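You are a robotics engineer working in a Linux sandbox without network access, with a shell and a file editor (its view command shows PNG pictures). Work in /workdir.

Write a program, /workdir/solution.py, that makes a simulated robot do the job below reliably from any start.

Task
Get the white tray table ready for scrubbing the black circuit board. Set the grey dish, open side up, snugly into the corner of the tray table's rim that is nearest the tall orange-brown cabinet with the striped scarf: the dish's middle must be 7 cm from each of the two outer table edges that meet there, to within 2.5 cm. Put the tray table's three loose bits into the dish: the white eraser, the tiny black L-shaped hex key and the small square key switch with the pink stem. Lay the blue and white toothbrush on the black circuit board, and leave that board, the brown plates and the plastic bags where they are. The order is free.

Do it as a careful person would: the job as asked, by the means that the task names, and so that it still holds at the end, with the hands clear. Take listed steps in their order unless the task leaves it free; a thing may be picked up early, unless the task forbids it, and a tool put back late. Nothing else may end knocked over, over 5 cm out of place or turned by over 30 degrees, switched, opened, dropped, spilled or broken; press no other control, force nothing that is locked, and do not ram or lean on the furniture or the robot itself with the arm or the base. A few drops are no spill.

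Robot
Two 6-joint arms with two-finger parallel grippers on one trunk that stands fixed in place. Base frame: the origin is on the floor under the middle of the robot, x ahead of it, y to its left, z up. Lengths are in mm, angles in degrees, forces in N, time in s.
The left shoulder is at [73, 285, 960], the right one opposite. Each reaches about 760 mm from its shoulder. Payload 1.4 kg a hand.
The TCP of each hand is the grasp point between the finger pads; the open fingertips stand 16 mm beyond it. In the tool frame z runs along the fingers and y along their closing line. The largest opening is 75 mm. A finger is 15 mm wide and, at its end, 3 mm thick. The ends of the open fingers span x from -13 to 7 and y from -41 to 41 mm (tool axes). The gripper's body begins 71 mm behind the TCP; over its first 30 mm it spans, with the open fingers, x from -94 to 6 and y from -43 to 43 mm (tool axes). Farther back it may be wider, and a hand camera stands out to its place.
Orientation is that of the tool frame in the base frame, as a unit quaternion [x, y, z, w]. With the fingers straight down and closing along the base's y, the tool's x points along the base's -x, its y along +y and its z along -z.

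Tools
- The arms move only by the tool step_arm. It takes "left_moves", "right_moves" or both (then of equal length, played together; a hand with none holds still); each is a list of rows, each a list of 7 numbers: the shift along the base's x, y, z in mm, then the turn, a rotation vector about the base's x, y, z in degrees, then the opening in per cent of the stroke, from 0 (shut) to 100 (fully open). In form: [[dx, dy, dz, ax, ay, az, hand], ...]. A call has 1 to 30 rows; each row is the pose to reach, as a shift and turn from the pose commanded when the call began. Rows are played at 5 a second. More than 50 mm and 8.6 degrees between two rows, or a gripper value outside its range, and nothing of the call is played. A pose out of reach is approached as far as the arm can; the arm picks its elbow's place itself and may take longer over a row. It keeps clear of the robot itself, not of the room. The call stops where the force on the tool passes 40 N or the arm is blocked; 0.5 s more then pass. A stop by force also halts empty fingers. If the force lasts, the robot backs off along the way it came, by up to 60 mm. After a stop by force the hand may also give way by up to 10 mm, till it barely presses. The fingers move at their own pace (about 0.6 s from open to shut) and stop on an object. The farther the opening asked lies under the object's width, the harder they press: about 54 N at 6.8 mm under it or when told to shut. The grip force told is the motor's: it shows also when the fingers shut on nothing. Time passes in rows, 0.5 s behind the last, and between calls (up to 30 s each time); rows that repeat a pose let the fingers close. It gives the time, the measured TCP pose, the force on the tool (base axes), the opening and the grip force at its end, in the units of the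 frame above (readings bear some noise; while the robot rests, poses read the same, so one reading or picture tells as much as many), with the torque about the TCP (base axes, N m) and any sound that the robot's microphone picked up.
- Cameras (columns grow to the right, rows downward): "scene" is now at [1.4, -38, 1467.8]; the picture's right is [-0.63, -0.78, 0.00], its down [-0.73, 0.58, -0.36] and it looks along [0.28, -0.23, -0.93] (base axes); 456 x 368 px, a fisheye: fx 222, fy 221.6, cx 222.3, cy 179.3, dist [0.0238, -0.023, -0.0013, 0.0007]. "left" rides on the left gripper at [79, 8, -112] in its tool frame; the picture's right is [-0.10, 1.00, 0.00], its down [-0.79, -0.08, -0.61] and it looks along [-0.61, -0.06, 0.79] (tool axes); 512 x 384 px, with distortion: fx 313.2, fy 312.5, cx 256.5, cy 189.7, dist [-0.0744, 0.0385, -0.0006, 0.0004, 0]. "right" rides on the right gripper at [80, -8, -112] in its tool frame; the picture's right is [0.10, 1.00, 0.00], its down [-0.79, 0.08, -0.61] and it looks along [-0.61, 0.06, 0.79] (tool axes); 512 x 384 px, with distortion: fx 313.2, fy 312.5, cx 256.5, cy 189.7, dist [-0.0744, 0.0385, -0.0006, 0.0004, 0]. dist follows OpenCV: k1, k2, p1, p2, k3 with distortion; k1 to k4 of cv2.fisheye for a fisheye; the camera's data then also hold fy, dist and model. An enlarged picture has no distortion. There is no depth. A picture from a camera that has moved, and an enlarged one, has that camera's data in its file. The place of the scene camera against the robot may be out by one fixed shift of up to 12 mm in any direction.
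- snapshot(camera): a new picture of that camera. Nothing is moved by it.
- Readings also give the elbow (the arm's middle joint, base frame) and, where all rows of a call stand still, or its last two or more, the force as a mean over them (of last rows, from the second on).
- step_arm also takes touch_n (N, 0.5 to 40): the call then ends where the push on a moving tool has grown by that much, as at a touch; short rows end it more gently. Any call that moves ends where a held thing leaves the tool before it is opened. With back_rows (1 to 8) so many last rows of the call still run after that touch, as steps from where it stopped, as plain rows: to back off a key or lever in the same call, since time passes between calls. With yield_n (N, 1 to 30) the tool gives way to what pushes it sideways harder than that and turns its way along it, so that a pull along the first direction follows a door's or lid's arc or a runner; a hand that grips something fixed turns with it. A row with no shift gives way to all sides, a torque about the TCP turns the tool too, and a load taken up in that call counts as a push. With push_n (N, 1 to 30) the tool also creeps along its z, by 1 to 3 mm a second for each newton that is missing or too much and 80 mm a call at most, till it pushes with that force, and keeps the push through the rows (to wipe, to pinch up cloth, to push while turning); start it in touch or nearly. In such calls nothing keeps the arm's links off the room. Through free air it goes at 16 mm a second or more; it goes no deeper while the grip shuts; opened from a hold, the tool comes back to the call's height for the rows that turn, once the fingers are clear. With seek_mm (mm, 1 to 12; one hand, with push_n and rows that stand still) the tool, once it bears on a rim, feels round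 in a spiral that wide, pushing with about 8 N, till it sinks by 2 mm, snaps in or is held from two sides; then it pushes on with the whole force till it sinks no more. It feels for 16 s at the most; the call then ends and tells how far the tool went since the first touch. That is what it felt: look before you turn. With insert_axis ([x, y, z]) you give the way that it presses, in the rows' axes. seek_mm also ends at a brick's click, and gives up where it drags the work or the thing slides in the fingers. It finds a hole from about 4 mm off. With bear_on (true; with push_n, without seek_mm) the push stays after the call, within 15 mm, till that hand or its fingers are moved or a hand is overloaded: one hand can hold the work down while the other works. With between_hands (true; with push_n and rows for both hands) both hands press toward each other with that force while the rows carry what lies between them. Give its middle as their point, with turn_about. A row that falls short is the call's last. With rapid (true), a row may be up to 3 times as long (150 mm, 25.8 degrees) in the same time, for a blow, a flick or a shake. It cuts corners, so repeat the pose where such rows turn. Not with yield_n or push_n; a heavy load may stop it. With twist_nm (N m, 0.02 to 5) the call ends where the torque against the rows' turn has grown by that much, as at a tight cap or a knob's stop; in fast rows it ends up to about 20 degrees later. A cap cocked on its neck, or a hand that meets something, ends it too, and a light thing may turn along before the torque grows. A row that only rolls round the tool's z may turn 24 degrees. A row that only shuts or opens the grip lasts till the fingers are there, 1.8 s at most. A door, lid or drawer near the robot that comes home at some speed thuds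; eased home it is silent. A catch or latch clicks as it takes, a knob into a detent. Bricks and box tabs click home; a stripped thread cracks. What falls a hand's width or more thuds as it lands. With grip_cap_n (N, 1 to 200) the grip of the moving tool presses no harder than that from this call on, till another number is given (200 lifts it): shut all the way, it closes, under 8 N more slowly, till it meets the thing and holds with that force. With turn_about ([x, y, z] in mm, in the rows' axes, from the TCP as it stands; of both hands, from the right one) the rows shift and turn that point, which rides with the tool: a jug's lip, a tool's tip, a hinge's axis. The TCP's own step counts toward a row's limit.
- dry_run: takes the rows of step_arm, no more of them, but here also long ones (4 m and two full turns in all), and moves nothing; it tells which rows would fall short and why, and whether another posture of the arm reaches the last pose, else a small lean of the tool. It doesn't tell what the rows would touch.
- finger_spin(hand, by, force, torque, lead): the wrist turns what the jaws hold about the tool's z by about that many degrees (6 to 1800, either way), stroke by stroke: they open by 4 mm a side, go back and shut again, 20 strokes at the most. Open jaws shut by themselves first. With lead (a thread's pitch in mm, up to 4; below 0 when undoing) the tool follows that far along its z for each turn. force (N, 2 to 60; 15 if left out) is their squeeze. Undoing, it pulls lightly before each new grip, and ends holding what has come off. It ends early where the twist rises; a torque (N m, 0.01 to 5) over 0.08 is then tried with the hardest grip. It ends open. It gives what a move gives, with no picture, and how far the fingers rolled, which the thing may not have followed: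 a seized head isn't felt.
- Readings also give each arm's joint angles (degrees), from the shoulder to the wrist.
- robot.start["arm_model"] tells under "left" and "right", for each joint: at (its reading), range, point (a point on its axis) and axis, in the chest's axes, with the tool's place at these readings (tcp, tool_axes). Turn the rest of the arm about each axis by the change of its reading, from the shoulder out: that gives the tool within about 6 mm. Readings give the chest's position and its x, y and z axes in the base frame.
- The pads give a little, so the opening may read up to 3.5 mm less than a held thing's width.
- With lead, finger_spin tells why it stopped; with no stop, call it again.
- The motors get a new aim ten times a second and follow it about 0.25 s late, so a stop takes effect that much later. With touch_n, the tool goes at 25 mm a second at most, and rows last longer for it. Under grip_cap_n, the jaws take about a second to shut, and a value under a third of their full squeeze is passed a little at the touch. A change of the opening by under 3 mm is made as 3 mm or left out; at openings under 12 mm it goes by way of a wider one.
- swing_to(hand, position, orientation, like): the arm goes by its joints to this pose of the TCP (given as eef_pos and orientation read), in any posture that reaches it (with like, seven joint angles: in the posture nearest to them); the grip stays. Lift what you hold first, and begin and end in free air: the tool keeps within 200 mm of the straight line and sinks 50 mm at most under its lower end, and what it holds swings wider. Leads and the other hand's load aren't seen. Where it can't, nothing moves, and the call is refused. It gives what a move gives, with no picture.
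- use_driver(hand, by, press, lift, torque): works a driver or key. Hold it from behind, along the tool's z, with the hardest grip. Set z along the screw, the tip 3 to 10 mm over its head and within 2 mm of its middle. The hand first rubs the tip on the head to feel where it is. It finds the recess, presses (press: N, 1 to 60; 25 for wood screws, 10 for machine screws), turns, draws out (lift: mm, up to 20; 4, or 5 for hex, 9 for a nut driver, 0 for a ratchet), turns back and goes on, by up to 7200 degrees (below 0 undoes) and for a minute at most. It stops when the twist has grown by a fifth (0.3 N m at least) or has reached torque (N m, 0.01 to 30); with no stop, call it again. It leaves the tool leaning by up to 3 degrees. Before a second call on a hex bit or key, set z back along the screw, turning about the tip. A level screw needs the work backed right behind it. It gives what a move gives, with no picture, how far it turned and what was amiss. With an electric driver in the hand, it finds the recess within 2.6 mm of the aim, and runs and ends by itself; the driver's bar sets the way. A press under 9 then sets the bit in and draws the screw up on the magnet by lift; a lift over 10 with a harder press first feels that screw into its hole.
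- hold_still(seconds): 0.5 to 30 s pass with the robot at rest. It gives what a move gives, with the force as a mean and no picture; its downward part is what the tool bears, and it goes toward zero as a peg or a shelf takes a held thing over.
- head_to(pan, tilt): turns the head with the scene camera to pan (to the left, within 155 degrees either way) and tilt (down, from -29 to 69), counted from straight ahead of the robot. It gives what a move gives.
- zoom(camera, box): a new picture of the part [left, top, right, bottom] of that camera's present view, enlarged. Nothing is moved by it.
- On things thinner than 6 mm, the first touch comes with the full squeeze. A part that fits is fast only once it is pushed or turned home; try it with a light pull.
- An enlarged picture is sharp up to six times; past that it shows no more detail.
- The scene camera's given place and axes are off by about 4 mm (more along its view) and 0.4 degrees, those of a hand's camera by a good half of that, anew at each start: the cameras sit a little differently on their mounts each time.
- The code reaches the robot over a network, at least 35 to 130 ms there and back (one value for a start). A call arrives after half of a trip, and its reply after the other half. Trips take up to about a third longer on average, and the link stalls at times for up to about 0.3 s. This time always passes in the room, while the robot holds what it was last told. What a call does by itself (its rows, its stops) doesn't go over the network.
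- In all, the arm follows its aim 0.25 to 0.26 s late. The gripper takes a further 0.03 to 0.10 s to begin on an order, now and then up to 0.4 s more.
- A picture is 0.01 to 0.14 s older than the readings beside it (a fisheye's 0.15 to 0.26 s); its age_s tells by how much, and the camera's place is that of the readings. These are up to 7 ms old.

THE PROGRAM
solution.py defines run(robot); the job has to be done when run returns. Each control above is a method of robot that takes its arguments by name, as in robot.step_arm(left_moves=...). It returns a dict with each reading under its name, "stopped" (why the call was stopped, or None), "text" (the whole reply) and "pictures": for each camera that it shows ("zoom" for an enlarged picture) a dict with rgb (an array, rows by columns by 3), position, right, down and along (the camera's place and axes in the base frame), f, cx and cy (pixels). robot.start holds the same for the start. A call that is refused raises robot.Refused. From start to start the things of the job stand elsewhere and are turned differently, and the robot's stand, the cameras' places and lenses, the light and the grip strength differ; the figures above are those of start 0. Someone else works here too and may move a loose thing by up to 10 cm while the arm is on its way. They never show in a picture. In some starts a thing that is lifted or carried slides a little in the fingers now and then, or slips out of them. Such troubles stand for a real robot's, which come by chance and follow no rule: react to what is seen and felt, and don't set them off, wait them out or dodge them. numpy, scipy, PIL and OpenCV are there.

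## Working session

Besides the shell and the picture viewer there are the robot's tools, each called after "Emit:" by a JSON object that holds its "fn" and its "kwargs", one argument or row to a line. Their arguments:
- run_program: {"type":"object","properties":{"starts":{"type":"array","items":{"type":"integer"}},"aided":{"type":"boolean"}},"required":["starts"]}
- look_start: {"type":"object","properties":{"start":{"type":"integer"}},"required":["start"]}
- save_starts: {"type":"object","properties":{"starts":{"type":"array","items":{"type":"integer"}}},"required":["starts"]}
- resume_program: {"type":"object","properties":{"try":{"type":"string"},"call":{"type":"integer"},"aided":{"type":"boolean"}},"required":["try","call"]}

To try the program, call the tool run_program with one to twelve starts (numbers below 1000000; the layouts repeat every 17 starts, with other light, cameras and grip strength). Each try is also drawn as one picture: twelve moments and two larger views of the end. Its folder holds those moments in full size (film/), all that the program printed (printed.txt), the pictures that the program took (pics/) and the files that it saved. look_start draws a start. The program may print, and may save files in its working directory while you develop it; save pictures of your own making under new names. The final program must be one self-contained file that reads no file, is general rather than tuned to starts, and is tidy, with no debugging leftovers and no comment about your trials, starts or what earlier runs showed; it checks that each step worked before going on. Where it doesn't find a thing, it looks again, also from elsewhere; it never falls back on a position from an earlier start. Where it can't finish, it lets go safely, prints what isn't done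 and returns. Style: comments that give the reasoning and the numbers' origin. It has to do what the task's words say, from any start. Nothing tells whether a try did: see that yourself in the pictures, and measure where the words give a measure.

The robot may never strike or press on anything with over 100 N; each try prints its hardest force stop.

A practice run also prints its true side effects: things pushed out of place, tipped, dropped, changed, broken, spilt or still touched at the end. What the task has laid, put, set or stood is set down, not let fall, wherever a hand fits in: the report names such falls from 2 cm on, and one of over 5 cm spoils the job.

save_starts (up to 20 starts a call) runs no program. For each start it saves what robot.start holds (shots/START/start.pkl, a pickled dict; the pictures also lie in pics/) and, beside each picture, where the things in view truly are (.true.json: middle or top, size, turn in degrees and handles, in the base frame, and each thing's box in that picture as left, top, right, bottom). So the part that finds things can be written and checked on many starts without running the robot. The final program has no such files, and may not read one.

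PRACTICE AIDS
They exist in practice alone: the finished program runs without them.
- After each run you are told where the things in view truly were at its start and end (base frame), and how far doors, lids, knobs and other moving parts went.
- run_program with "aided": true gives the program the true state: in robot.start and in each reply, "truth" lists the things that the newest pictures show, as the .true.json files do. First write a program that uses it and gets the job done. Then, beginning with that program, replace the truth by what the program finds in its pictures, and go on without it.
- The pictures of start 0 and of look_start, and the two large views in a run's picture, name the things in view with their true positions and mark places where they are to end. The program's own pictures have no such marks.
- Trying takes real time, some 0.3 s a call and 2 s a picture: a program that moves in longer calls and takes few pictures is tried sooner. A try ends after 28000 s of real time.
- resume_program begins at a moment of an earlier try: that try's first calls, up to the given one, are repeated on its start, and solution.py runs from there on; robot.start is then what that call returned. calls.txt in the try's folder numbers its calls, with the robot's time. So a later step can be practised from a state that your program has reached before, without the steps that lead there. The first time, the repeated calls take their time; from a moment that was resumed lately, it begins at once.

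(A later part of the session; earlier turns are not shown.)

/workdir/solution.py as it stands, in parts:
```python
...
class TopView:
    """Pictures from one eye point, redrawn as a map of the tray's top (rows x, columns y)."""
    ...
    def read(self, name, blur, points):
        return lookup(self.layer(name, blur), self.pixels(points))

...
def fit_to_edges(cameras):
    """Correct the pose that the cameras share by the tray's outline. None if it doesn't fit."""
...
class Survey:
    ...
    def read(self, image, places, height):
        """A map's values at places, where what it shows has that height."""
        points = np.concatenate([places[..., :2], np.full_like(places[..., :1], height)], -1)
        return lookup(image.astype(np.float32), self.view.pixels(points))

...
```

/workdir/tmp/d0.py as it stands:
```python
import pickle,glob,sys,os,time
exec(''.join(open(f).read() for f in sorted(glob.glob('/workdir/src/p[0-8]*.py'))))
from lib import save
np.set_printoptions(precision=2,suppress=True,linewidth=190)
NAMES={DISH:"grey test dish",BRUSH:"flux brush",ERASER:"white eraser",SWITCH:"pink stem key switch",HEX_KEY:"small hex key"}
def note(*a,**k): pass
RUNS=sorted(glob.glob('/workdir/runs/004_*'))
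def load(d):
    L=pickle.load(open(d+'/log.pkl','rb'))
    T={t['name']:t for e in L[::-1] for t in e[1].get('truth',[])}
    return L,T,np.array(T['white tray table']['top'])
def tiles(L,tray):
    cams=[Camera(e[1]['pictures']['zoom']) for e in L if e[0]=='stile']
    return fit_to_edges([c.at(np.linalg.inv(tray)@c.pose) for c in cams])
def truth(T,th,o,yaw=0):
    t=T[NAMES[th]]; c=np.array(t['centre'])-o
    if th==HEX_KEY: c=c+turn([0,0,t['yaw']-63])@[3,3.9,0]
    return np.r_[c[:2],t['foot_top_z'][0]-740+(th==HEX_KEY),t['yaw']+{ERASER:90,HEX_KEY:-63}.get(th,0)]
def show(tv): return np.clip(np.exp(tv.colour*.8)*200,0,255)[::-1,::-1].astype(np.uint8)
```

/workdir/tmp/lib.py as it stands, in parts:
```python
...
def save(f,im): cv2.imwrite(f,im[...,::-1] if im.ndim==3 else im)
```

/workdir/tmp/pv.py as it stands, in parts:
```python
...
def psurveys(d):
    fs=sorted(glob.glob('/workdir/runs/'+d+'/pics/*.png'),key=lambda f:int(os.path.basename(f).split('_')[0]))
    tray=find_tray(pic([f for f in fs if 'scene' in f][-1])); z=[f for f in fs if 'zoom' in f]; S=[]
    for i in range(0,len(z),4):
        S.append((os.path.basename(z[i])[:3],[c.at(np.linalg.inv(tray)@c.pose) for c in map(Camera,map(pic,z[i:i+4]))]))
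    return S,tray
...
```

Emit:
{"fn": "run_program", "kwargs": {
  "starts": [640996,91474,542080,293170,42728,2201,163890,740149,655107,525619,848117,820402]
}}

```text
start 640996: the program ran to its end; ended at 292 s after 179 calls; force stops 0; side effects: none; picture: runs/019_start640996/film.png
truly, at the start (base frame, mm): grey test dish middle [534.0, -273.0, 749.0], turned -176.0 degrees; white tray table top [550.0, -150.0, 740.0], turned 180.0 degrees; white eraser middle [364.0, -178.0, 746.0], turned 129.0 degrees; test dish top [534.0, -273.0, 744.0], turned -176.0 degrees; small hex key middle [427.0, -168.0, 742.0], turned 71.0 degrees; flux brush middle [500.0, -117.0, 748.0], turned 0.0 degrees; black circuit board middle [468.0, -37.0, 747.0], turned 180.0 degrees; brown stepped plate middle [466.0, -36.0, 744.0], turned 180.0 degrees; brown stepped plate middle [466.0, -36.0, 741.0], turned 180.0 degrees; kitchen scale middle [330.0, 230.0, 749.0], turned 180.0 degrees; flat pin box middle [368.0, -406.0, 703.0], turned 160.0 degrees; striped scarf middle [121.0, -456.0, 776.0]; small white carton middle [472.0, -406.0, 711.0], turned -178.0 degrees; audio jack middle [607.0, 7.0, 743.0], turned 173.0 degrees; narrow red and cream diode strip middle [605.0, -34.0, 742.0], turned 93.0 degrees; coiled black cable middle [540.0, -416.0, 701.0]
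truly, at the end (base frame, mm): grey test dish middle [366.0, -286.0, 749.0], turned 180.0 degrees; white tray table top [550.0, -150.0, 740.0], turned 180.0 degrees; white eraser middle [352.0, -275.0, 750.0], turned 120.0 degrees; test dish top [366.0, -286.0, 744.0], turned 180.0 degrees; small hex key middle [362.0, -308.0, 746.0], turned 97.0 degrees; pink stem key switch middle [399.0, -294.0, 751.0], turned 32.0 degrees; flux brush middle [471.0, -49.0, 756.0], turned 3.0 degrees; black circuit board middle [468.0, -37.0, 747.0], turned 180.0 degrees; kitchen scale middle [330.0, 230.0, 749.0], turned 180.0 degrees; sponge middle [275.0, 450.0, 756.0]; striped scarf middle [121.0, -456.0, 776.0]; flat pin box middle [368.0, -406.0, 703.0], turned 160.0 degrees; black probe middle [526.0, 243.0, 745.0], turned -90.0 degrees; small white carton middle [472.0, -406.0, 711.0], turned -178.0 degrees; red probe middle [571.0, 243.0, 745.0], turned -91.0 degrees; black shawl middle [165.0, -488.0, 671.0]
All is in its place.

start 91474: the program ran to its end; ended at 303 s after 180 calls; force stops 0; side effects: none; picture: runs/019_start91474/film.png
truly, at the start (base frame, mm): grey test dish middle [473.0, -268.0, 749.0], turned 89.0 degrees; white tray table top [550.0, -150.0, 740.0], turned 180.0 degrees; white eraser middle [366.0, -196.0, 746.0], turned 97.0 degrees; test dish top [473.0, -268.0, 744.0], turned 89.0 degrees; small hex key middle [489.0, -187.0, 742.0], turned 84.0 degrees; pink stem key switch middle [585.0, -180.0, 747.0], turned 57.0 degrees; flux brush middle [440.0, -120.0, 748.0], turned 180.0 degrees; black circuit board middle [468.0, -37.0, 747.0], turned 180.0 degrees; flat pin box middle [368.0, -406.0, 703.0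], turned 160.0 degrees; brown stepped plate middle [466.0, -36.0, 744.0], turned 180.0 degrees; brown stepped plate middle [466.0, -36.0, 741.0], turned 180.0 degrees; kitchen scale middle [330.0, 230.0, 749.0], turned 180.0 degrees; small white carton middle [472.0, -406.0, 711.0], turned -178.0 degrees; striped scarf middle [121.0, -456.0, 776.0]; coiled black cable middle [540.0, -416.0, 701.0]; audio jack middle [607.0, 7.0, 743.0], turned 173.0 degrees
truly, at the end (base frame, mm): grey test dish middle [356.0, -276.0, 749.0], turned 90.0 degrees; white tray table top [550.0, -150.0, 740.0], turned 180.0 degrees; white eraser middle [360.0, -299.0, 750.0], turned 90.0 degrees; test dish top [356.0, -276.0, 744.0], turned 90.0 degrees; small hex key middle [334.0, -254.0, 746.0], turned 155.0 degrees; pink stem key switch middle [374.0, -248.0, 751.0], turned 60.0 degrees; flux brush middle [468.0, -50.0, 756.0], turned -177.0 degrees; black circuit board middle [468.0, -37.0, 747.0], turned 180.0 degrees; kitchen scale middle [330.0, 230.0, 749.0], turned 180.0 degrees; sponge middle [275.0, 450.0, 756.0]; striped scarf middle [121.0, -456.0, 776.0]; flat pin box middle [368.0, -406.0, 703.0], turned 160.0 degrees; black probe middle [526.0, 243.0, 745.0], turned -90.0 degrees; small white carton middle [472.0, -406.0, 711.0], turned -178.0 degrees; red probe middle [571.0, 243.0, 745.0], turned -91.0 degrees; black shawl middle [165.0, -488.0, 671.0]
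All is in its place.

start 542080: the program ran to its end; ended at 316 s after 184 calls; force stops 0; side effects: none; picture: runs/019_start542080/film.png
truly, at the start (base frame, mm): grey test dish middle [512.0, -285.0, 749.0], turned -180.0 degrees; white tray table top [550.0, -150.0, 740.0], turned -180.0 degrees; white eraser middle [336.0, -185.0, 746.0], turned 93.0 degrees; test dish top [512.0, -285.0, 744.0], turned -180.0 degrees; small hex key middle [394.0, -185.0, 742.0], turned 55.0 degrees; pink stem key switch middle [569.0, -198.0, 747.0], turned 43.0 degrees; flux brush middle [493.0, -128.0, 748.0], turned 173.0 degrees; black circuit board middle [468.0, -36.0, 747.0], turned 180.0 degrees; brown stepped plate middle [466.0, -36.0, 744.0], turned 180.0 degrees; brown stepped plate middle [466.0, -36.0, 741.0], turned 180.0 degrees; kitchen scale middle [330.0, 230.0, 749.0], turned 180.0 degrees; striped scarf middle [121.0, -456.0, 776.0]; flat pin box middle [368.0, -406.0, 703.0], turned 160.0 degrees; small white carton middle [472.0, -406.0, 711.0], turned -178.0 degrees; black shawl middle [165.0, -488.0, 671.0]; audio jack middle [607.0, 7.0, 743.0], turned 173.0 degrees
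truly, at the end (base frame, mm): grey test dish middle [366.0, -286.0, 749.0], turned 180.0 degrees; white tray table top [550.0, -150.0, 740.0], turned -180.0 degrees; white eraser middle [352.0, -275.0, 750.0], turned 75.0 degrees; test dish top [366.0, -286.0, 744.0], turned 180.0 degrees; small hex key middle [334.0, -305.0, 746.0], turned 62.0 degrees; pink stem key switch middle [395.0, -301.0, 751.0], turned 47.0 degrees; flux brush middle [468.0, -50.0, 756.0], turned -177.0 degrees; black circuit board middle [468.0, -36.0, 747.0], turned 180.0 degrees; kitchen scale middle [330.0, 230.0, 749.0], turned 180.0 degrees; sponge middle [275.0, 450.0, 756.0]; striped scarf middle [121.0, -456.0, 776.0]; flat pin box middle [368.0, -406.0, 703.0], turned 160.0 degrees; black probe middle [526.0, 243.0, 745.0], turned -90.0 degrees; small white carton middle [472.0, -406.0, 711.0], turned -178.0 degrees; red probe middle [571.0, 243.0, 745.0], turned -91.0 degrees; black shawl middle [165.0, -488.0, 671.0]
Setback with the eraser: it is not seen where it was.
All is in its place.

start 293170: the program ran to its end; ended at 297 s after 178 calls; force stops 0; side effects: none; picture: runs/019_start293170/film.png
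truly, at the start (base frame, mm): grey test dish middle [510.0, -270.0, 749.0], turned -180.0 degrees; white tray table top [550.0, -150.0, 740.0], turned -180.0 degrees; white eraser middle [370.0, -196.0, 746.0], turned 89.0 degrees; test dish top [510.0, -270.0, 744.0], turned -180.0 degrees; small hex key middle [424.0, -172.0, 742.0], turned 125.0 degrees; flux brush middle [440.0, -120.0, 748.0], turned -180.0 degrees; black circuit board middle [468.0, -36.0, 747.0], turned 180.0 degrees; flat pin box middle [368.0, -406.0, 703.0], turned 160.0 degrees; brown stepped plate middle [466.0, -36.0, 744.0], turned 180.0 degrees; brown stepped plate middle [466.0, -36.0, 741.0], turned 180.0 degrees; small white carton middle [472.0, -406.0, 711.0], turned -178.0 degrees; kitchen scale middle [330.0, 230.0, 749.0], turned 180.0 degrees; striped scarf middle [121.0, -456.0, 776.0]; coiled black cable middle [540.0, -416.0, 701.0]; black shawl middle [165.0, -488.0, 671.0]; card coaster middle [611.0, -402.0, 701.0], turned -155.0 degrees
truly, at the end (base frame, mm): grey test dish middle [366.0, -286.0, 749.0], turned -180.0 degrees; white tray table top [550.0, -150.0, 740.0], turned -180.0 degrees; white eraser middle [353.0, -298.0, 750.0], turned 91.0 degrees; test dish top [366.0, -286.0, 744.0], turned -180.0 degrees; small hex key middle [340.0, -261.0, 746.0], turned 63.0 degrees; pink stem key switch middle [402.0, -261.0, 751.0], turned 29.0 degrees; flux brush middle [471.0, -48.0, 756.0], turned -178.0 degrees; black circuit board middle [468.0, -36.0, 747.0], turned -180.0 degrees; kitchen scale middle [330.0, 230.0, 749.0], turned 180.0 degrees; sponge middle [275.0, 450.0, 756.0]; striped scarf middle [121.0, -456.0, 776.0]; flat pin box middle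 [368.0, -406.0, 703.0], turned 160.0 degrees; black probe middle [526.0, 243.0, 745.0], turned -90.0 degrees; small white carton middle [472.0, -406.0, 711.0], turned -178.0 degrees; red probe middle [571.0, 243.0, 745.0], turned -91.0 degrees; black shawl middle [165.0, -488.0, 671.0]
All is in its place.

start 42728: the program ran to its end; ended at 317 s after 191 calls; force stops 0; side effects: none; picture: runs/019_start42728/film.png
truly, at the start (base frame, mm): grey test dish middle [464.0, -259.0, 749.0], turned 3.0 degrees; white tray table top [550.0, -150.0, 740.0], turned -180.0 degrees; white eraser middle [344.0, -161.0, 746.0], turned -88.0 degrees; test dish top [464.0, -259.0, 744.0], turned 3.0 degrees; small hex key middle [555.0, -192.0, 742.0], turned 43.0 degrees; pink stem key switch middle [598.0, -281.0, 747.0], turned -178.0 degrees; flux brush middle [440.0, -120.0, 748.0], turned -180.0 degrees; black circuit board middle [468.0, -36.0, 747.0], turned 180.0 degrees; flat pin box middle [368.0, -406.0, 703.0], turned 160.0 degrees; striped scarf middle [121.0, -456.0, 776.0]; kitchen scale middle [330.0, 230.0, 749.0], turned 180.0 degrees; brown stepped plate middle [466.0, -36.0, 744.0], turned 180.0 degrees; brown stepped plate middle [466.0, -36.0, 741.0], turned 180.0 degrees; small white carton middle [472.0, -406.0, 711.0], turned -178.0 degrees; black shawl middle [165.0, -488.0, 671.0]; coiled black cable middle [540.0, -416.0, 701.0]
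truly, at the end (base frame, mm): grey test dish middle [367.0, -286.0, 749.0], turned 0.0 degrees; white tray table top [550.0, -150.0, 740.0], turned -180.0 degrees; white eraser middle [354.0, -271.0, 750.0], turned -89.0 degrees; test dish top [367.0, -286.0, 744.0], turned 0.0 degrees; small hex key middle [394.0, -308.0, 746.0], turned 65.0 degrees; pink stem key switch middle [402.0, -264.0, 751.0], turned -178.0 degrees; flux brush middle [467.0, -51.0, 756.0], turned -178.0 degrees; black circuit board middle [468.0, -36.0, 747.0], turned 180.0 degrees; kitchen scale middle [330.0, 230.0, 749.0], turned 180.0 degrees; sponge middle [275.0, 450.0, 756.0]; striped scarf middle [121.0, -456.0, 776.0]; flat pin box middle [368.0, -406.0, 703.0], turned 160.0 degrees; black probe middle [526.0, 243.0, 745.0], turned -90.0 degrees; small white carton middle [472.0, -406.0, 711.0], turned -178.0 degrees; red probe middle [571.0, 243.0, 745.0], turned -91.0 degrees; black shawl middle [165.0, -488.0, 671.0]
Setback with the toothbrush: it is not seen where it was.
All is in its place.

start 2201: the program ran to its end; ended at 304 s after 190 calls; force stops 0; side effects: none; picture: runs/019_start2201/film.png
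truly, at the start (base frame, mm): grey test dish middle [510.0, -270.0, 749.0], turned -180.0 degrees; white tray table top [550.0, -150.0, 740.0], turned -180.0 degrees; white eraser middle [368.0, -184.0, 746.0], turned 11.0 degrees; test dish top [510.0, -270.0, 744.0], turned -180.0 degrees; small hex key middle [560.0, -179.0, 742.0], turned 43.0 degrees; flux brush middle [404.0, -114.0, 748.0], turned -4.0 degrees; black circuit board middle [468.0, -36.0, 747.0], turned 180.0 degrees; flat pin box middle [368.0, -406.0, 703.0], turned 160.0 degrees; striped scarf middle [121.0, -456.0, 776.0]; small white carton middle [472.0, -406.0, 711.0], turned -178.0 degrees; kitchen scale middle [330.0, 230.0, 749.0], turned 180.0 degrees; brown stepped plate middle [466.0, -36.0, 744.0], turned 180.0 degrees; brown stepped plate middle [466.0, -36.0, 741.0], turned 180.0 degrees; coiled black cable middle [540.0, -416.0, 701.0]; black shawl middle [165.0, -488.0, 671.0]; card coaster middle [611.0, -402.0, 701.0], turned -155.0 degrees
truly, at the end (base frame, mm): grey test dish middle [367.0, -285.0, 749.0], turned -180.0 degrees; white tray table top [550.0, -150.0, 740.0], turned -180.0 degrees; white eraser middle [344.0, -288.0, 750.0], turned 1.0 degrees; test dish top [367.0, -285.0, 744.0], turned -180.0 degrees; small hex key middle [387.0, -262.0, 746.0], turned 64.0 degrees; pink stem key switch middle [389.0, -301.0, 751.0], turned -85.0 degrees; flux brush middle [470.0, -50.0, 756.0], turned 3.0 degrees; black circuit board middle [468.0, -36.0, 747.0], turned 180.0 degrees; kitchen scale middle [330.0, 230.0, 749.0], turned 180.0 degrees; sponge middle [275.0, 450.0, 756.0]; striped scarf middle [121.0, -456.0, 776.0]; flat pin box middle [368.0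, -406.0, 703.0], turned 160.0 degrees; black probe middle [526.0, 243.0, 745.0], turned -90.0 degrees; small white carton middle [472.0, -406.0, 711.0], turned -178.0 degrees; red probe middle [571.0, 243.0, 745.0], turned -91.0 degrees; black shawl middle [165.0, -488.0, 671.0]
All is in its place.

start 163890: the program ran to its end; ended at 292 s after 184 calls; force stops 0; side effects: none; picture: runs/019_start163890/film.png
truly, at the start (base frame, mm): grey test dish middle [579.0, -275.0, 749.0], turned -177.0 degrees; white tray table top [550.0, -150.0, 740.0], turned 180.0 degrees; white eraser middle [332.0, -187.0, 746.0], turned -84.0 degrees; test dish top [579.0, -275.0, 744.0], turned -177.0 degrees; small hex key middle [560.0, -179.0, 742.0], turned 44.0 degrees; pink stem key switch middle [436.0, -190.0, 747.0], turned -118.0 degrees; flux brush middle [491.0, -135.0, 748.0], turned -1.0 degrees; black circuit board middle [468.0, -37.0, 747.0], turned 180.0 degrees; kitchen scale middle [330.0, 230.0, 749.0], turned 180.0 degrees; brown stepped plate middle [466.0, -36.0, 744.0], turned 180.0 degrees; brown stepped plate middle [466.0, -36.0, 741.0], turned 180.0 degrees; flat pin box middle [368.0, -406.0, 703.0], turned 160.0 degrees; striped scarf middle [121.0, -456.0, 776.0]; small white carton middle [472.0, -406.0, 711.0], turned -178.0 degrees; black probe middle [526.0, 243.0, 745.0], turned -90.0 degrees; audio jack middle [607.0, 7.0, 743.0], turned 173.0 degrees
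truly, at the end (base frame, mm): grey test dish middle [366.0, -286.0, 749.0], turned -180.0 degrees; white tray table top [550.0, -150.0, 740.0], turned 180.0 degrees; white eraser middle [353.0, -300.0, 750.0], turned -91.0 degrees; test dish top [366.0, -286.0, 744.0], turned -180.0 degrees; small hex key middle [337.0, -261.0, 746.0], turned 65.0 degrees; pink stem key switch middle [396.0, -265.0, 751.0], turned -104.0 degrees; flux brush middle [471.0, -49.0, 756.0], turned 3.0 degrees; black circuit board middle [468.0, -36.0, 747.0], turned 180.0 degrees; kitchen scale middle [330.0, 230.0, 749.0], turned 180.0 degrees; sponge middle [275.0, 450.0, 756.0]; striped scarf middle [121.0, -456.0, 776.0]; flat pin box middle [368.0, -406.0, 703.0], turned 160.0 degrees; black probe middle [526.0, 243.0, 745.0], turned -90.0 degrees; small white carton middle [472.0, -406.0, 711.0], turned -178.0 degrees; red probe middle [571.0, 243.0, 745.0], turned -91.0 degrees; black shawl middle [165.0, -488.0, 671.0]
All is in its place.

start 740149: the program ran to its end; ended at 295 s after 177 calls; force stops 0; side effects: none; picture: runs/019_start740149/film.png
truly, at the start (base frame, mm): grey test dish middle [491.0, -275.0, 749.0], turned 5.0 degrees; white tray table top [550.0, -150.0, 740.0], turned -180.0 degrees; white eraser middle [327.0, -169.0, 746.0], turned -162.0 degrees; test dish top [491.0, -275.0, 744.0], turned 5.0 degrees; small hex key middle [403.0, -172.0, 742.0], turned -143.0 degrees; pink stem key switch middle [577.0, -170.0, 747.0], turned -96.0 degrees; flux brush middle [470.0, -108.0, 748.0], turned 179.0 degrees; black circuit board middle [468.0, -36.0, 747.0], turned 180.0 degrees; kitchen scale middle [330.0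, 230.0, 749.0], turned 180.0 degrees; brown stepped plate middle [466.0, -36.0, 744.0], turned 180.0 degrees; brown stepped plate middle [466.0, -36.0, 741.0], turned 180.0 degrees; flat pin box middle [368.0, -406.0, 703.0], turned 160.0 degrees; striped scarf middle [121.0, -456.0, 776.0]; small white carton middle [472.0, -406.0, 711.0], turned -178.0 degrees; coiled black cable middle [540.0, -416.0, 701.0]; audio jack middle [607.0, 7.0, 743.0], turned 173.0 degrees
truly, at the end (base frame, mm): grey test dish middle [366.0, -286.0, 749.0], turned 0.0 degrees; white tray table top [550.0, -150.0, 740.0], turned -180.0 degrees; white eraser middle [341.0, -282.0, 750.0], turned -179.0 degrees; test dish top [366.0, -286.0, 744.0], turned 0.0 degrees; small hex key middle [398.0, -264.0, 746.0], turned -116.0 degrees; pink stem key switch middle [397.0, -299.0, 751.0], turned -104.0 degrees; flux brush middle [470.0, -50.0, 756.0], turned -177.0 degrees; black circuit board middle [468.0, -36.0, 747.0], turned -180.0 degrees; kitchen scale middle [330.0, 230.0, 749.0], turned 180.0 degrees; sponge middle [275.0, 450.0, 756.0]; striped scarf middle [121.0, -456.0, 776.0]; flat pin box middle [368.0, -406.0, 703.0], turned 160.0 degrees; black probe middle [526.0, 243.0, 745.0], turned -90.0 degrees; small white carton middle [472.0, -406.0, 711.0], turned -178.0 degrees; red probe middle [571.0, 243.0, 745.0], turned -91.0 degrees; black shawl middle [165.0, -488.0, 671.0]
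All is in its place.

start 655107: the program ran to its end; ended at 294 s after 184 calls; force stops 0; side effects: none; picture: runs/019_start655107/film.png
truly, at the start (base frame, mm): grey test dish middle [510.0, -270.0, 749.0], turned -180.0 degrees; white tray table top [550.0, -150.0, 740.0], turned -180.0 degrees; white eraser middle [354.0, -167.0, 746.0], turned 150.0 degrees; test dish top [510.0, -270.0, 744.0], turned -180.0 degrees; small hex key middle [478.0, -194.0, 742.0], turned -111.0 degrees; pink stem key switch middle [617.0, -246.0, 747.0], turned -52.0 degrees; flux brush middle [440.0, -120.0, 748.0], turned -180.0 degrees; black circuit board middle [468.0, -36.0, 747.0], turned 180.0 degrees; brown stepped plate middle [466.0, -36.0, 744.0], turned 180.0 degrees; brown stepped plate middle [466.0, -36.0, 741.0], turned 180.0 degrees; striped scarf middle [121.0, -456.0, 776.0]; flat pin box middle [368.0, -406.0, 703.0], turned 160.0 degrees; kitchen scale middle [330.0, 230.0, 749.0], turned 180.0 degrees; small white carton middle [472.0, -406.0, 711.0], turned -178.0 degrees; black shawl middle [165.0, -488.0, 671.0]; narrow red and cream diode strip middle [605.0, -34.0, 742.0], turned 93.0 degrees
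truly, at the end (base frame, mm): grey test dish middle [369.0, -284.0, 749.0], turned -180.0 degrees; white tray table top [550.0, -150.0, 740.0], turned -180.0 degrees; white eraser middle [348.0, -278.0, 750.0], turned 151.0 degrees; test dish top [369.0, -284.0, 744.0], turned -180.0 degrees; small hex key middle [389.0, -305.0, 746.0], turned -115.0 degrees; pink stem key switch middle [396.0, -263.0, 751.0], turned -60.0 degrees; flux brush middle [469.0, -47.0, 756.0], turned -177.0 degrees; black circuit board middle [469.0, -36.0, 747.0], turned -180.0 degrees; kitchen scale middle [330.0, 230.0, 749.0], turned 180.0 degrees; sponge middle [275.0, 450.0, 756.0]; striped scarf middle [121.0, -456.0, 776.0]; flat pin box middle [368.0, -406.0, 703.0], turned 160.0 degrees; black probe middle [526.0, 243.0, 745.0], turned -90.0 degrees; small white carton middle [472.0, -406.0, 711.0], turned -178.0 degrees; red probe middle [571.0, 243.0, 745.0], turned -91.0 degrees; black shawl middle [165.0, -488.0, 671.0]
truly, parts that move: kitchen scale tare button slides from 0 (shut) to 2 (open) mm: -0 at the start, -0 to -0 on the way, -0 at the end
All is in its place.

start 525619: the program ran to its end; ended at 312 s after 194 calls; force stops 0; side effects: none; picture: runs/019_start525619/film.png
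truly, at the start (base frame, mm): grey test dish middle [512.0, -242.0, 749.0], turned -4.0 degrees; white tray table top [550.0, -150.0, 740.0], turned 180.0 degrees; white eraser middle [364.0, -166.0, 746.0], turned 27.0 degrees; test dish top [512.0, -242.0, 744.0], turned -4.0 degrees; small hex key middle [415.0, -174.0, 742.0], turned -85.0 degrees; pink stem key switch middle [501.0, -152.0, 747.0], turned -99.0 degrees; flux brush middle [440.0, -120.0, 748.0], turned 180.0 degrees; black circuit board middle [468.0, -37.0, 747.0], turned 180.0 degrees; brown stepped plate middle [466.0, -36.0, 744.0], turned 180.0 degrees; brown stepped plate middle [466.0, -36.0, 741.0], turned 180.0 degrees; flat pin box middle [368.0, -406.0, 703.0], turned 160.0 degrees; kitchen scale middle [330.0, 230.0, 749.0], turned 180.0 degrees; small white carton middle [472.0, -406.0, 711.0], turned -178.0 degrees; striped scarf middle [121.0, -456.0, 776.0]; coiled black cable middle [540.0, -416.0, 701.0]; narrow red and cream diode strip middle [605.0, -34.0, 742.0], turned 93.0 degrees
truly, at the end (base frame, mm): grey test dish middle [366.0, -286.0, 749.0], turned 0.0 degrees; white tray table top [550.0, -150.0, 740.0], turned 180.0 degrees; white eraser middle [348.0, -282.0, 750.0], turned 31.0 degrees; test dish top [366.0, -286.0, 744.0], turned 0.0 degrees; small hex key middle [392.0, -299.0, 746.0], turned -84.0 degrees; pink stem key switch middle [393.0, -265.0, 751.0], turned -105.0 degrees; flux brush middle [470.0, -53.0, 756.0], turned -178.0 degrees; black circuit board middle [468.0, -37.0, 747.0], turned 180.0 degrees; kitchen scale middle [330.0, 230.0, 749.0], turned 180.0 degrees; sponge middle [275.0, 450.0, 756.0]; striped scarf middle [121.0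, -456.0, 776.0]; flat pin box middle [368.0, -406.0, 703.0], turned 160.0 degrees; black probe middle [526.0, 243.0, 745.0], turned -90.0 degrees; small white carton middle [472.0, -406.0, 711.0], turned -178.0 degrees; red probe middle [571.0, 243.0, 745.0], turned -91.0 degrees; black shawl middle [165.0, -488.0, 671.0]
Setback with the key switch: it is not seen where it was.
All is in its place.

start 848117: the program ran to its end; ended at 332 s after 199 calls; force stops 0; side effects: none; picture: runs/019_start848117/film.png
truly, at the start (base frame, mm): grey test dish middle [515.0, -301.0, 749.0], turned -3.0 degrees; white tray table top [600.0, -200.0, 740.0], turned 180.0 degrees; white eraser middle [452.0, -220.0, 746.0], turned 82.0 degrees; test dish top [515.0, -301.0, 744.0], turned -3.0 degrees; small hex key middle [588.0, -210.0, 742.0], turned 58.0 degrees; pink stem key switch middle [621.0, -298.0, 747.0], turned -136.0 degrees; flux brush middle [490.0, -170.0, 748.0], turned 180.0 degrees; black circuit board middle [518.0, -87.0, 747.0], turned 180.0 degrees; kitchen scale middle [380.0, 180.0, 749.0], turned 180.0 degrees; brown stepped plate middle [516.0, -86.0, 744.0], turned 180.0 degrees; brown stepped plate middle [516.0, -86.0, 741.0], turned 180.0 degrees; striped scarf middle [171.0, -506.0, 776.0]; flat pin box middle [418.0, -456.0, 703.0], turned 160.0 degrees; black probe middle [576.0, 193.0, 745.0], turned -90.0 degrees; sponge middle [325.0, 400.0, 756.0]; audio jack middle [657.0, -43.0, 743.0], turned 173.0 degrees
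truly, at the end (base frame, mm): grey test dish middle [416.0, -336.0, 749.0], turned 0.0 degrees; white tray table top [600.0, -200.0, 740.0], turned 180.0 degrees; white eraser middle [401.0, -347.0, 750.0], turned 90.0 degrees; test dish top [416.0, -336.0, 744.0], turned 0.0 degrees; small hex key middle [387.0, -307.0, 746.0], turned 66.0 degrees; pink stem key switch middle [447.0, -321.0, 751.0], turned -149.0 degrees; flux brush middle [513.0, -99.0, 756.0], turned -178.0 degrees; black circuit board middle [519.0, -86.0, 747.0], turned 180.0 degrees; kitchen scale middle [380.0, 180.0, 749.0], turned 180.0 degrees; sponge middle [325.0, 400.0, 756.0]; striped scarf middle [171.0, -506.0, 776.0]; flat pin box middle [418.0, -456.0, 703.0], turned 160.0 degrees; black probe middle [576.0, 193.0, 745.0], turned -90.0 degrees; small white carton middle [522.0, -456.0, 711.0], turned -178.0 degrees; black shawl middle [215.0, -538.0, 671.0]; short masking tape middle [456.0, 553.0, 745.0]
Setback with the key switch: it is not seen where it was.
All is in its place.

start 820402: the program ran to its end; ended at 373 s after 216 calls; force stops 0; side effects: none; picture: runs/019_start820402/film.png
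truly, at the start (base frame, mm): grey test dish middle [460.0, -263.0, 749.0], turned 175.0 degrees; white tray table top [550.0, -150.0, 740.0], turned 180.0 degrees; white eraser middle [334.0, -181.0, 746.0], turned -140.0 degrees; test dish top [460.0, -263.0, 744.0], turned 175.0 degrees; small hex key middle [448.0, -169.0, 742.0], turned 97.0 degrees; pink stem key switch middle [566.0, -281.0, 747.0], turned 79.0 degrees; flux brush middle [473.0, -122.0, 748.0], turned -10.0 degrees; black circuit board middle [468.0, -37.0, 747.0], turned 180.0 degrees; brown stepped plate middle [466.0, -36.0, 744.0], turned 180.0 degrees; flat pin box middle [368.0, -406.0, 703.0], turned 160.0 degrees; brown stepped plate middle [466.0, -36.0, 741.0], turned 180.0 degrees; kitchen scale middle [330.0, 230.0, 749.0], turned 180.0 degrees; small white carton middle [472.0, -406.0, 711.0], turned -178.0 degrees; coiled black cable middle [540.0, -416.0, 701.0]; striped scarf middle [121.0, -456.0, 776.0]; card coaster middle [611.0, -402.0, 701.0], turned -155.0 degrees
truly, at the end (base frame, mm): grey test dish middle [366.0, -286.0, 749.0], turned -180.0 degrees; white tray table top [550.0, -150.0, 740.0], turned 180.0 degrees; white eraser middle [383.0, -279.0, 750.0], turned -134.0 degrees; test dish top [366.0, -286.0, 744.0], turned -180.0 degrees; small hex key middle [333.0, -272.0, 746.0], turned 154.0 degrees; pink stem key switch middle [343.0, -301.0, 751.0], turned 94.0 degrees; flux brush middle [463.0, -54.0, 756.0], turned 2.0 degrees; black circuit board middle [468.0, -37.0, 747.0], turned 180.0 degrees; kitchen scale middle [330.0, 230.0, 749.0], turned 180.0 degrees; sponge middle [275.0, 450.0, 756.0]; striped scarf middle [121.0, -456.0, 776.0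]; flat pin box middle [368.0, -406.0, 703.0], turned 160.0 degrees; black probe middle [526.0, 243.0, 745.0], turned -90.0 degrees; small white carton middle [472.0, -406.0, 711.0], turned -178.0 degrees; red probe middle [571.0, 243.0, 745.0], turned -91.0 degrees; black shawl middle [165.0, -488.0, 671.0]
truly, parts that move: kitchen scale tare button slides from 0 (shut) to 2 (open) mm: -0 at the start, -0 to -0 on the way, -0 at the end
Setback with the key switch: it is not seen where it was.
Setback with the toothbrush: stopped in row 4 (right hand): the held thing left the tool; the commanded pose is now the measured one.
All is in its place.
```

```bash
cd /workdir; ls -la solution.py; wc -l solution.py; python -c "import ast;ast.parse(open('solution.py').read());print('parses')"; grep -n -i -E "truth|pickle|open\(|imwrite|imread|\.save\(|start [0-9]|trial|earlier run|debug|TODO" solution.py; ls; ls -d */019* 2>/dev/null; cat tmp/pv.py
```

```text
-rw-r--r-- 1 agent agent 78242 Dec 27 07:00 solution.py
1516 solution.py
parses
830:        change = max(turns, key=lambda trial: self._likeness(
831:            *self._compare(camera.at(nudged(camera.pose, trial)), 3, 12, 4)))
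build.sh
pics
runs
shots
solution.py
src
src_bak010
src_bak018
start0
tmp
runs/019_start163890
runs/019_start2201
runs/019_start293170
runs/019_start42728
runs/019_start525619
runs/019_start542080
runs/019_start640996
runs/019_start655107
runs/019_start740149
runs/019_start820402
runs/019_start848117
runs/019_start91474
# pv.py run idx,idx : mosaics from a try's saved pictures
from d0 import *
import json
from PIL import Image
def pic(f):
    d=json.load(open(f[:-3]+'json')); d['rgb']=np.array(Image.open(f).convert('RGB')); return d
def psurveys(d):
    fs=sorted(glob.glob('/workdir/runs/'+d+'/pics/*.png'),key=lambda f:int(os.path.basename(f).split('_')[0]))
    tray=find_tray(pic([f for f in fs if 'scene' in f][-1])); z=[f for f in fs if 'zoom' in f]; S=[]
    for i in range(0,len(z),4):
        S.append((os.path.basename(z[i])[:3],[c.at(np.linalg.inv(tray)@c.pose) for c in map(Camera,map(pic,z[i:i+4]))]))
    return S,tray
if __name__=='__main__':
    ims=[]
    for a in sys.argv[1:]:
        d,ks=a.split(':'); S,tray=psurveys(d); print([s[0] for s in S])
        for k in ks.split(','):
            c=S[int(k)][1]; ims.append(show(TopView(fit_to_edges(c) or c,(-265,-235),(150,215),.85)))
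    while len(ims)>3 and len(ims)%3: ims.append(ims[0]*0)
    save('/workdir/tmp/a.png',np.vstack([np.hstack(ims[i:i+3]) for i in range(0,len(ims),3)]))
```

```bash
cd /workdir; for s in 542080 42728 525619 848117 820402; do echo "== $s"; cat runs/019_start$s/printed.txt | cut -c1-220 | head -30; done; cd tmp; python pv.py 019_start820402:0,-1 019_start542080:0,-1 019_start42728:0,-1
```

```text
== 542080
Setback with the eraser: it is not seen where it was.
All is in its place.
== 42728
Setback with the toothbrush: it is not seen where it was.
All is in its place.
== 525619
Setback with the key switch: it is not seen where it was.
All is in its place.
== 848117
Setback with the key switch: it is not seen where it was.
All is in its place.
== 820402
Setback with the key switch: it is not seen where it was.
Setback with the toothbrush: stopped in row 4 (right hand): the held thing left the tool; the commanded pose is now the measured one.
All is in its place.
['004', '024', '063', '075', '114', '145', '174', '212', '242']
['004', '024', '033', '072', '108', '141', '174', '208']
['004', '024', '066', '102', '136', '146', '181', '215']
```

View /workdir/tmp/a.png

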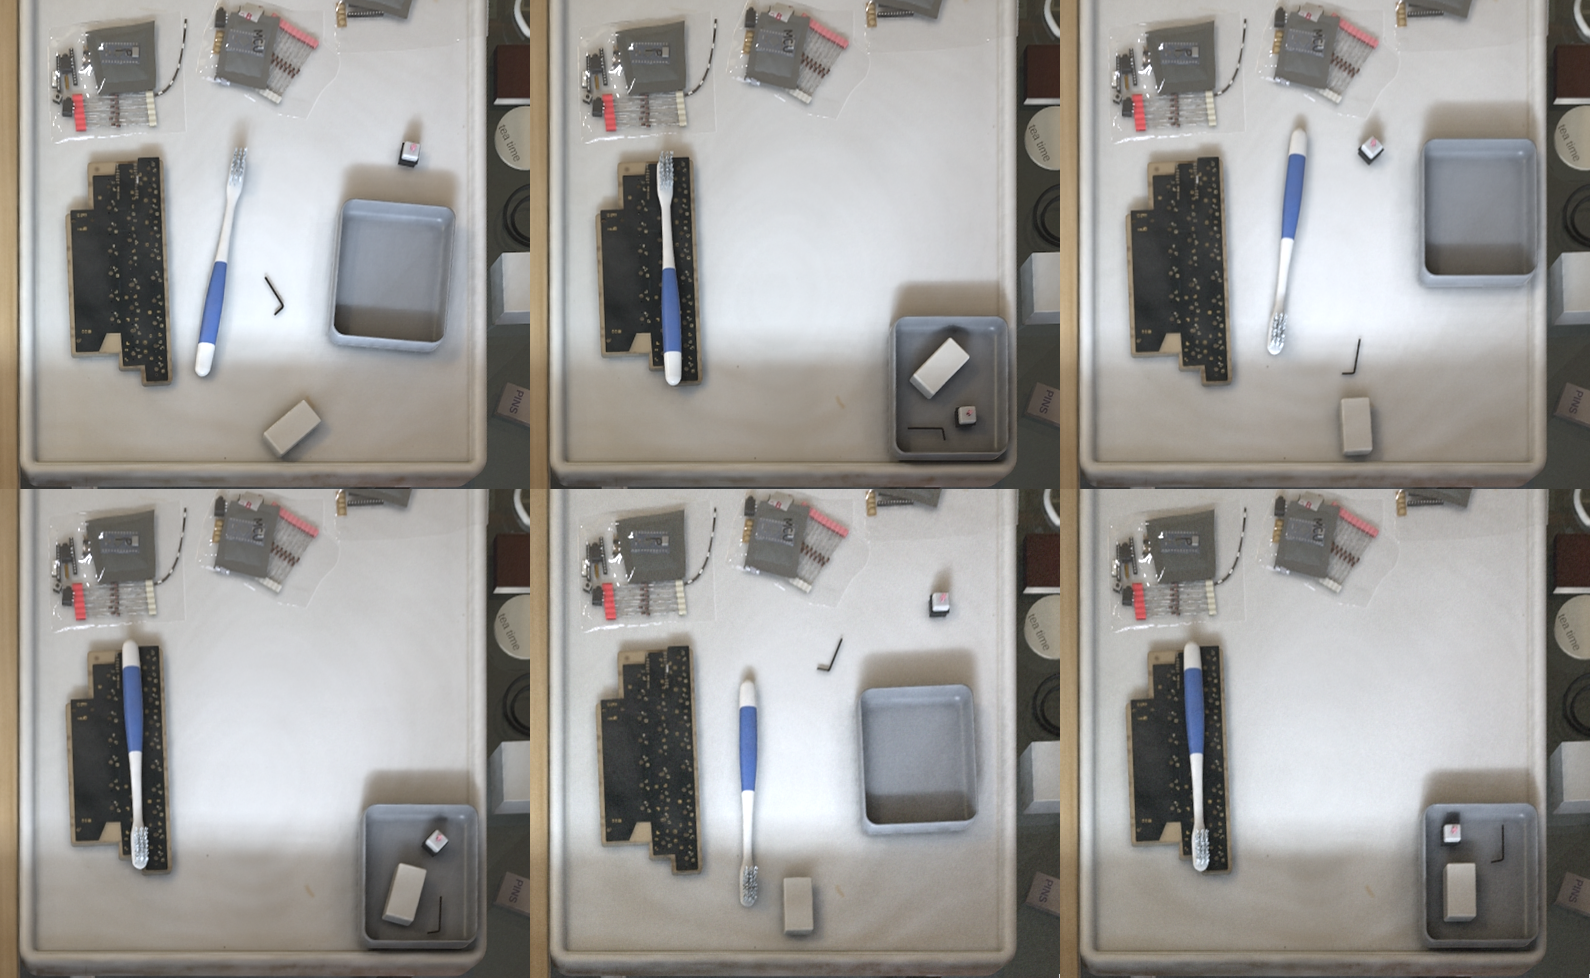

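```bash
cd /workdir; ls runs/019_start820402; ls runs/019_start820402/film; grep -n -i -E "left the tool" runs/019_start820402/calls.txt | cut -c1-300
```

```text
calls.txt
film
film.png
pics
printed.txt
solution.py
00_0s.png
01_29s.png
02_62s.png
03_72s.png
04_90s.png
05_121s.png
06_155s.png
07_192s.png
08_241s.png
09_269s.png
10_317s.png
11_373s.png
```

```bash
cd /workdir/tmp; cmp ../solution.py ../runs/019_start820402/solution.py && echo "solution.py is the one tried in run 019"; python - <<'E'
from pv import *
ims=[]
for d in ['820402','542080','42728','525619','848117']:
    S,tray=psurveys('019_start'+d); n=[int(s[0]) for s in S]
    k=min(range(len(n)-1),key=lambda i:n[i+1]-n[i]); print(d,n,k)
    for j in (k,k+1):
        c=S[j][1]; ims.append(show(TopView(fit_to_edges(c) or c,(-265,-235),(150,215),1.15)))
while len(ims)%4: ims.append(ims[0]*0)
save('/workdir/tmp/a.png',np.vstack([np.hstack(ims[i:i+4]) for i in range(0,len(ims),4)]))
E
```

```text
solution.py is the one tried in run 019
820402 [4, 24, 63, 75, 114, 145, 174, 212, 242] 2
542080 [4, 24, 33, 72, 108, 141, 174, 208] 1
42728 [4, 24, 66, 102, 136, 146, 181, 215] 4
525619 [4, 24, 65, 78, 118, 152, 186, 218] 2
848117 [4, 24, 62, 72, 111, 147, 181, 213] 2
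```

View /workdir/tmp/a.png

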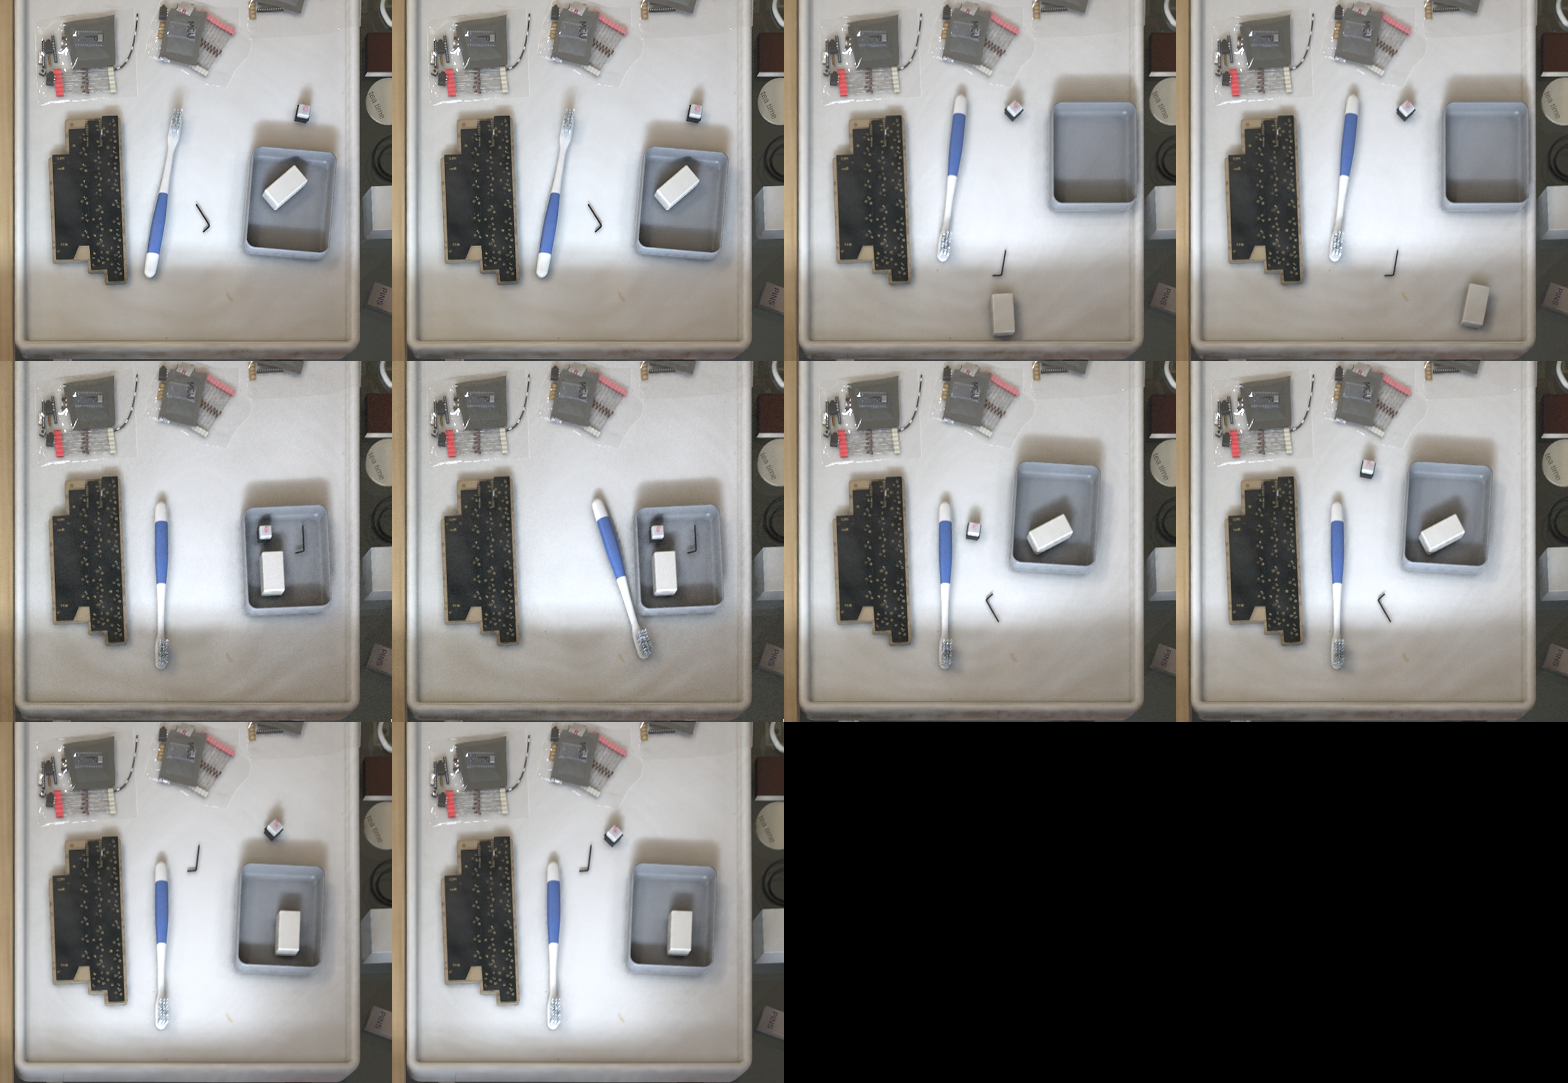

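```bash
cd /workdir/runs/019_start820402; ls pics | grep png | sed -n 1,200p | awk -F_ '$1>=63 && $1<=92' | tr '\n' ' '; echo; sed -n 62,90p calls.txt | cut -c1-160; grep -n "not seen where it was" -B45 -A12 ../../solution.py | sed -n 1,120p
```

```text
063_zoom.png 064_zoom.png 065_zoom.png 066_zoom.png 070_right.png 075_zoom.png 076_zoom.png 077_zoom.png 078_zoom.png 082_right.png 
62 121.5 s zoom
63 121.6 s zoom
64 121.8 s zoom
65 121.9 s zoom
66 139.4 s step_arm
67 140.4 s step_arm
68 140.5 s snapshot
69 142.1 s step_arm
70 143.3 s step_arm
71 144.5 s step_arm
72 145.8 s step_arm
73 147.0 s step_arm
74 148.3 s step_arm
75 149.6 s step_arm
76 150.9 s step_arm
77 152.5 s step_arm
78 154.0 s step_arm
79 155.4 s step_arm
80 156.8 s step_arm
81 158.1 s step_arm
82 159.4 s step_arm
83 160.6 s step_arm
84 161.8 s step_arm
85 163.1 s step_arm
86 164.3 s step_arm
87 165.6 s step_arm
88 166.8 s step_arm
89 168.1 s step_arm
90 169.1 s step_arm
1324-            last = self.expected.get(name, np.zeros(4))
1325-            views.sort(key=lambda pose: np.linalg.norm(tips_of(pose)[:2] - last[:2]) - yaw_of(pose) / 2)
1326-            for pose in views[:16]:
1327-                if name in things:
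1328-                    break
1329-                hand.move(pose, 150, tries=1)
1330-                self.survey.search(name, hand.look(tips_of(pose), 100), self.expected.get(name))
1331-        self.expected.update({name: thing.spot for name, thing in things.items()})
1332-
1333-    def calibrate(self):
1334-        """Show the hand's camera the board from several postures that span those of the work."""
1335-        hand = self.hand
1336-        if not self.survey.board.any():
1337-            raise Setback("the circuit board is not to be seen")
1338-        board = np.r_[self.survey.places[self.survey.board].mean(0), 0]
1339-        landmarks, shots = Landmarks(self.survey), []
1340-        # Fingertips from the board's middle, yaw and lean; the first, high view takes in the most.
1341-        for x, y, z, yaw, lean in ((-100, -140, 140, 0, 0), (-40, -110, 90, -50, 0), (30, -60, 70, 10, 20),
1342-                                   (-30, -150, 70, 75, 0), (-110, -90, 60, 20, 10)):
1343-            hand.move(tips_at(board + [x, y, z], yaw, lean), 150, tries=1)
1344-            shots.append((hand.angles, *hand.snapshot()))
1345-        shift = mount_error([camera for _, camera, _ in shots], hand.given_mount)
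1346-        hand.mount = frame(place=shift) @ hand.given_mount
1347-        fitted = [hand.calibration.learn(angles, tool, hand.mount, camera, landmarks)
1348-                  for angles, camera, tool in shots]
1349-        if sum(fitted) < 3:
1350-            raise Setback("the hand's camera doesn't agree with the head's")
1351-        self.calibrated = True
1352-
1353-    def see_again(self, thing):
1354-        """The thing as the hand's camera shows it, if it still lies where the head saw it."""
1355-        view = self.hand.look(thing.spot, thing.length + 45)
1356-        seen = thing.find(view, lambda places: np.full(len(places), thing.spot[2]),
1357-                          thing.spot, thing.length / 4 + 12, whole=False)
1358-        if seen:
1359-            twist = wrapped(seen.spot[3] - thing.spot[3], thing.period)
1360-            seen.spot[3] = thing.spot[3] + twist
1361-            # The two cameras agree to about 3 mm; three times that is a move.
1362-            if np.linalg.norm(seen.spot[:2] - thing.spot[:2]) < 9 and abs(twist) < 25:
1363-                return seen
1364-        # Either it has been moved, or it is hidden from here. It is the latter if it was missed
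1365-        # before, and the next survey has put it in the very same place.
1366-        if any(np.linalg.norm(spot[:2] - thing.spot[:2]) < 3 for spot in self.missed[thing.name]):
1367-            return thing
1368-        self.missed[thing.name].append(thing.spot)
1369:        raise Setback("it is not seen where it was")
1370-
1371-    # --- what is wanted
1372-
1373-    def is_done(self, name):
1374-        """Whether the newest survey shows the thing where it belongs."""
1375-        things = self.survey.things if self.survey else {}
1376-        if name not in things:
1377-            return False
1378-        spot = things[name].spot
1379-        if name == BRUSH:  # its middle half lies well inside the board's edge
1380-            return bearing(self.survey, spot)[0, 2:-2].min() > 5
1381-        if name == DISH:
```

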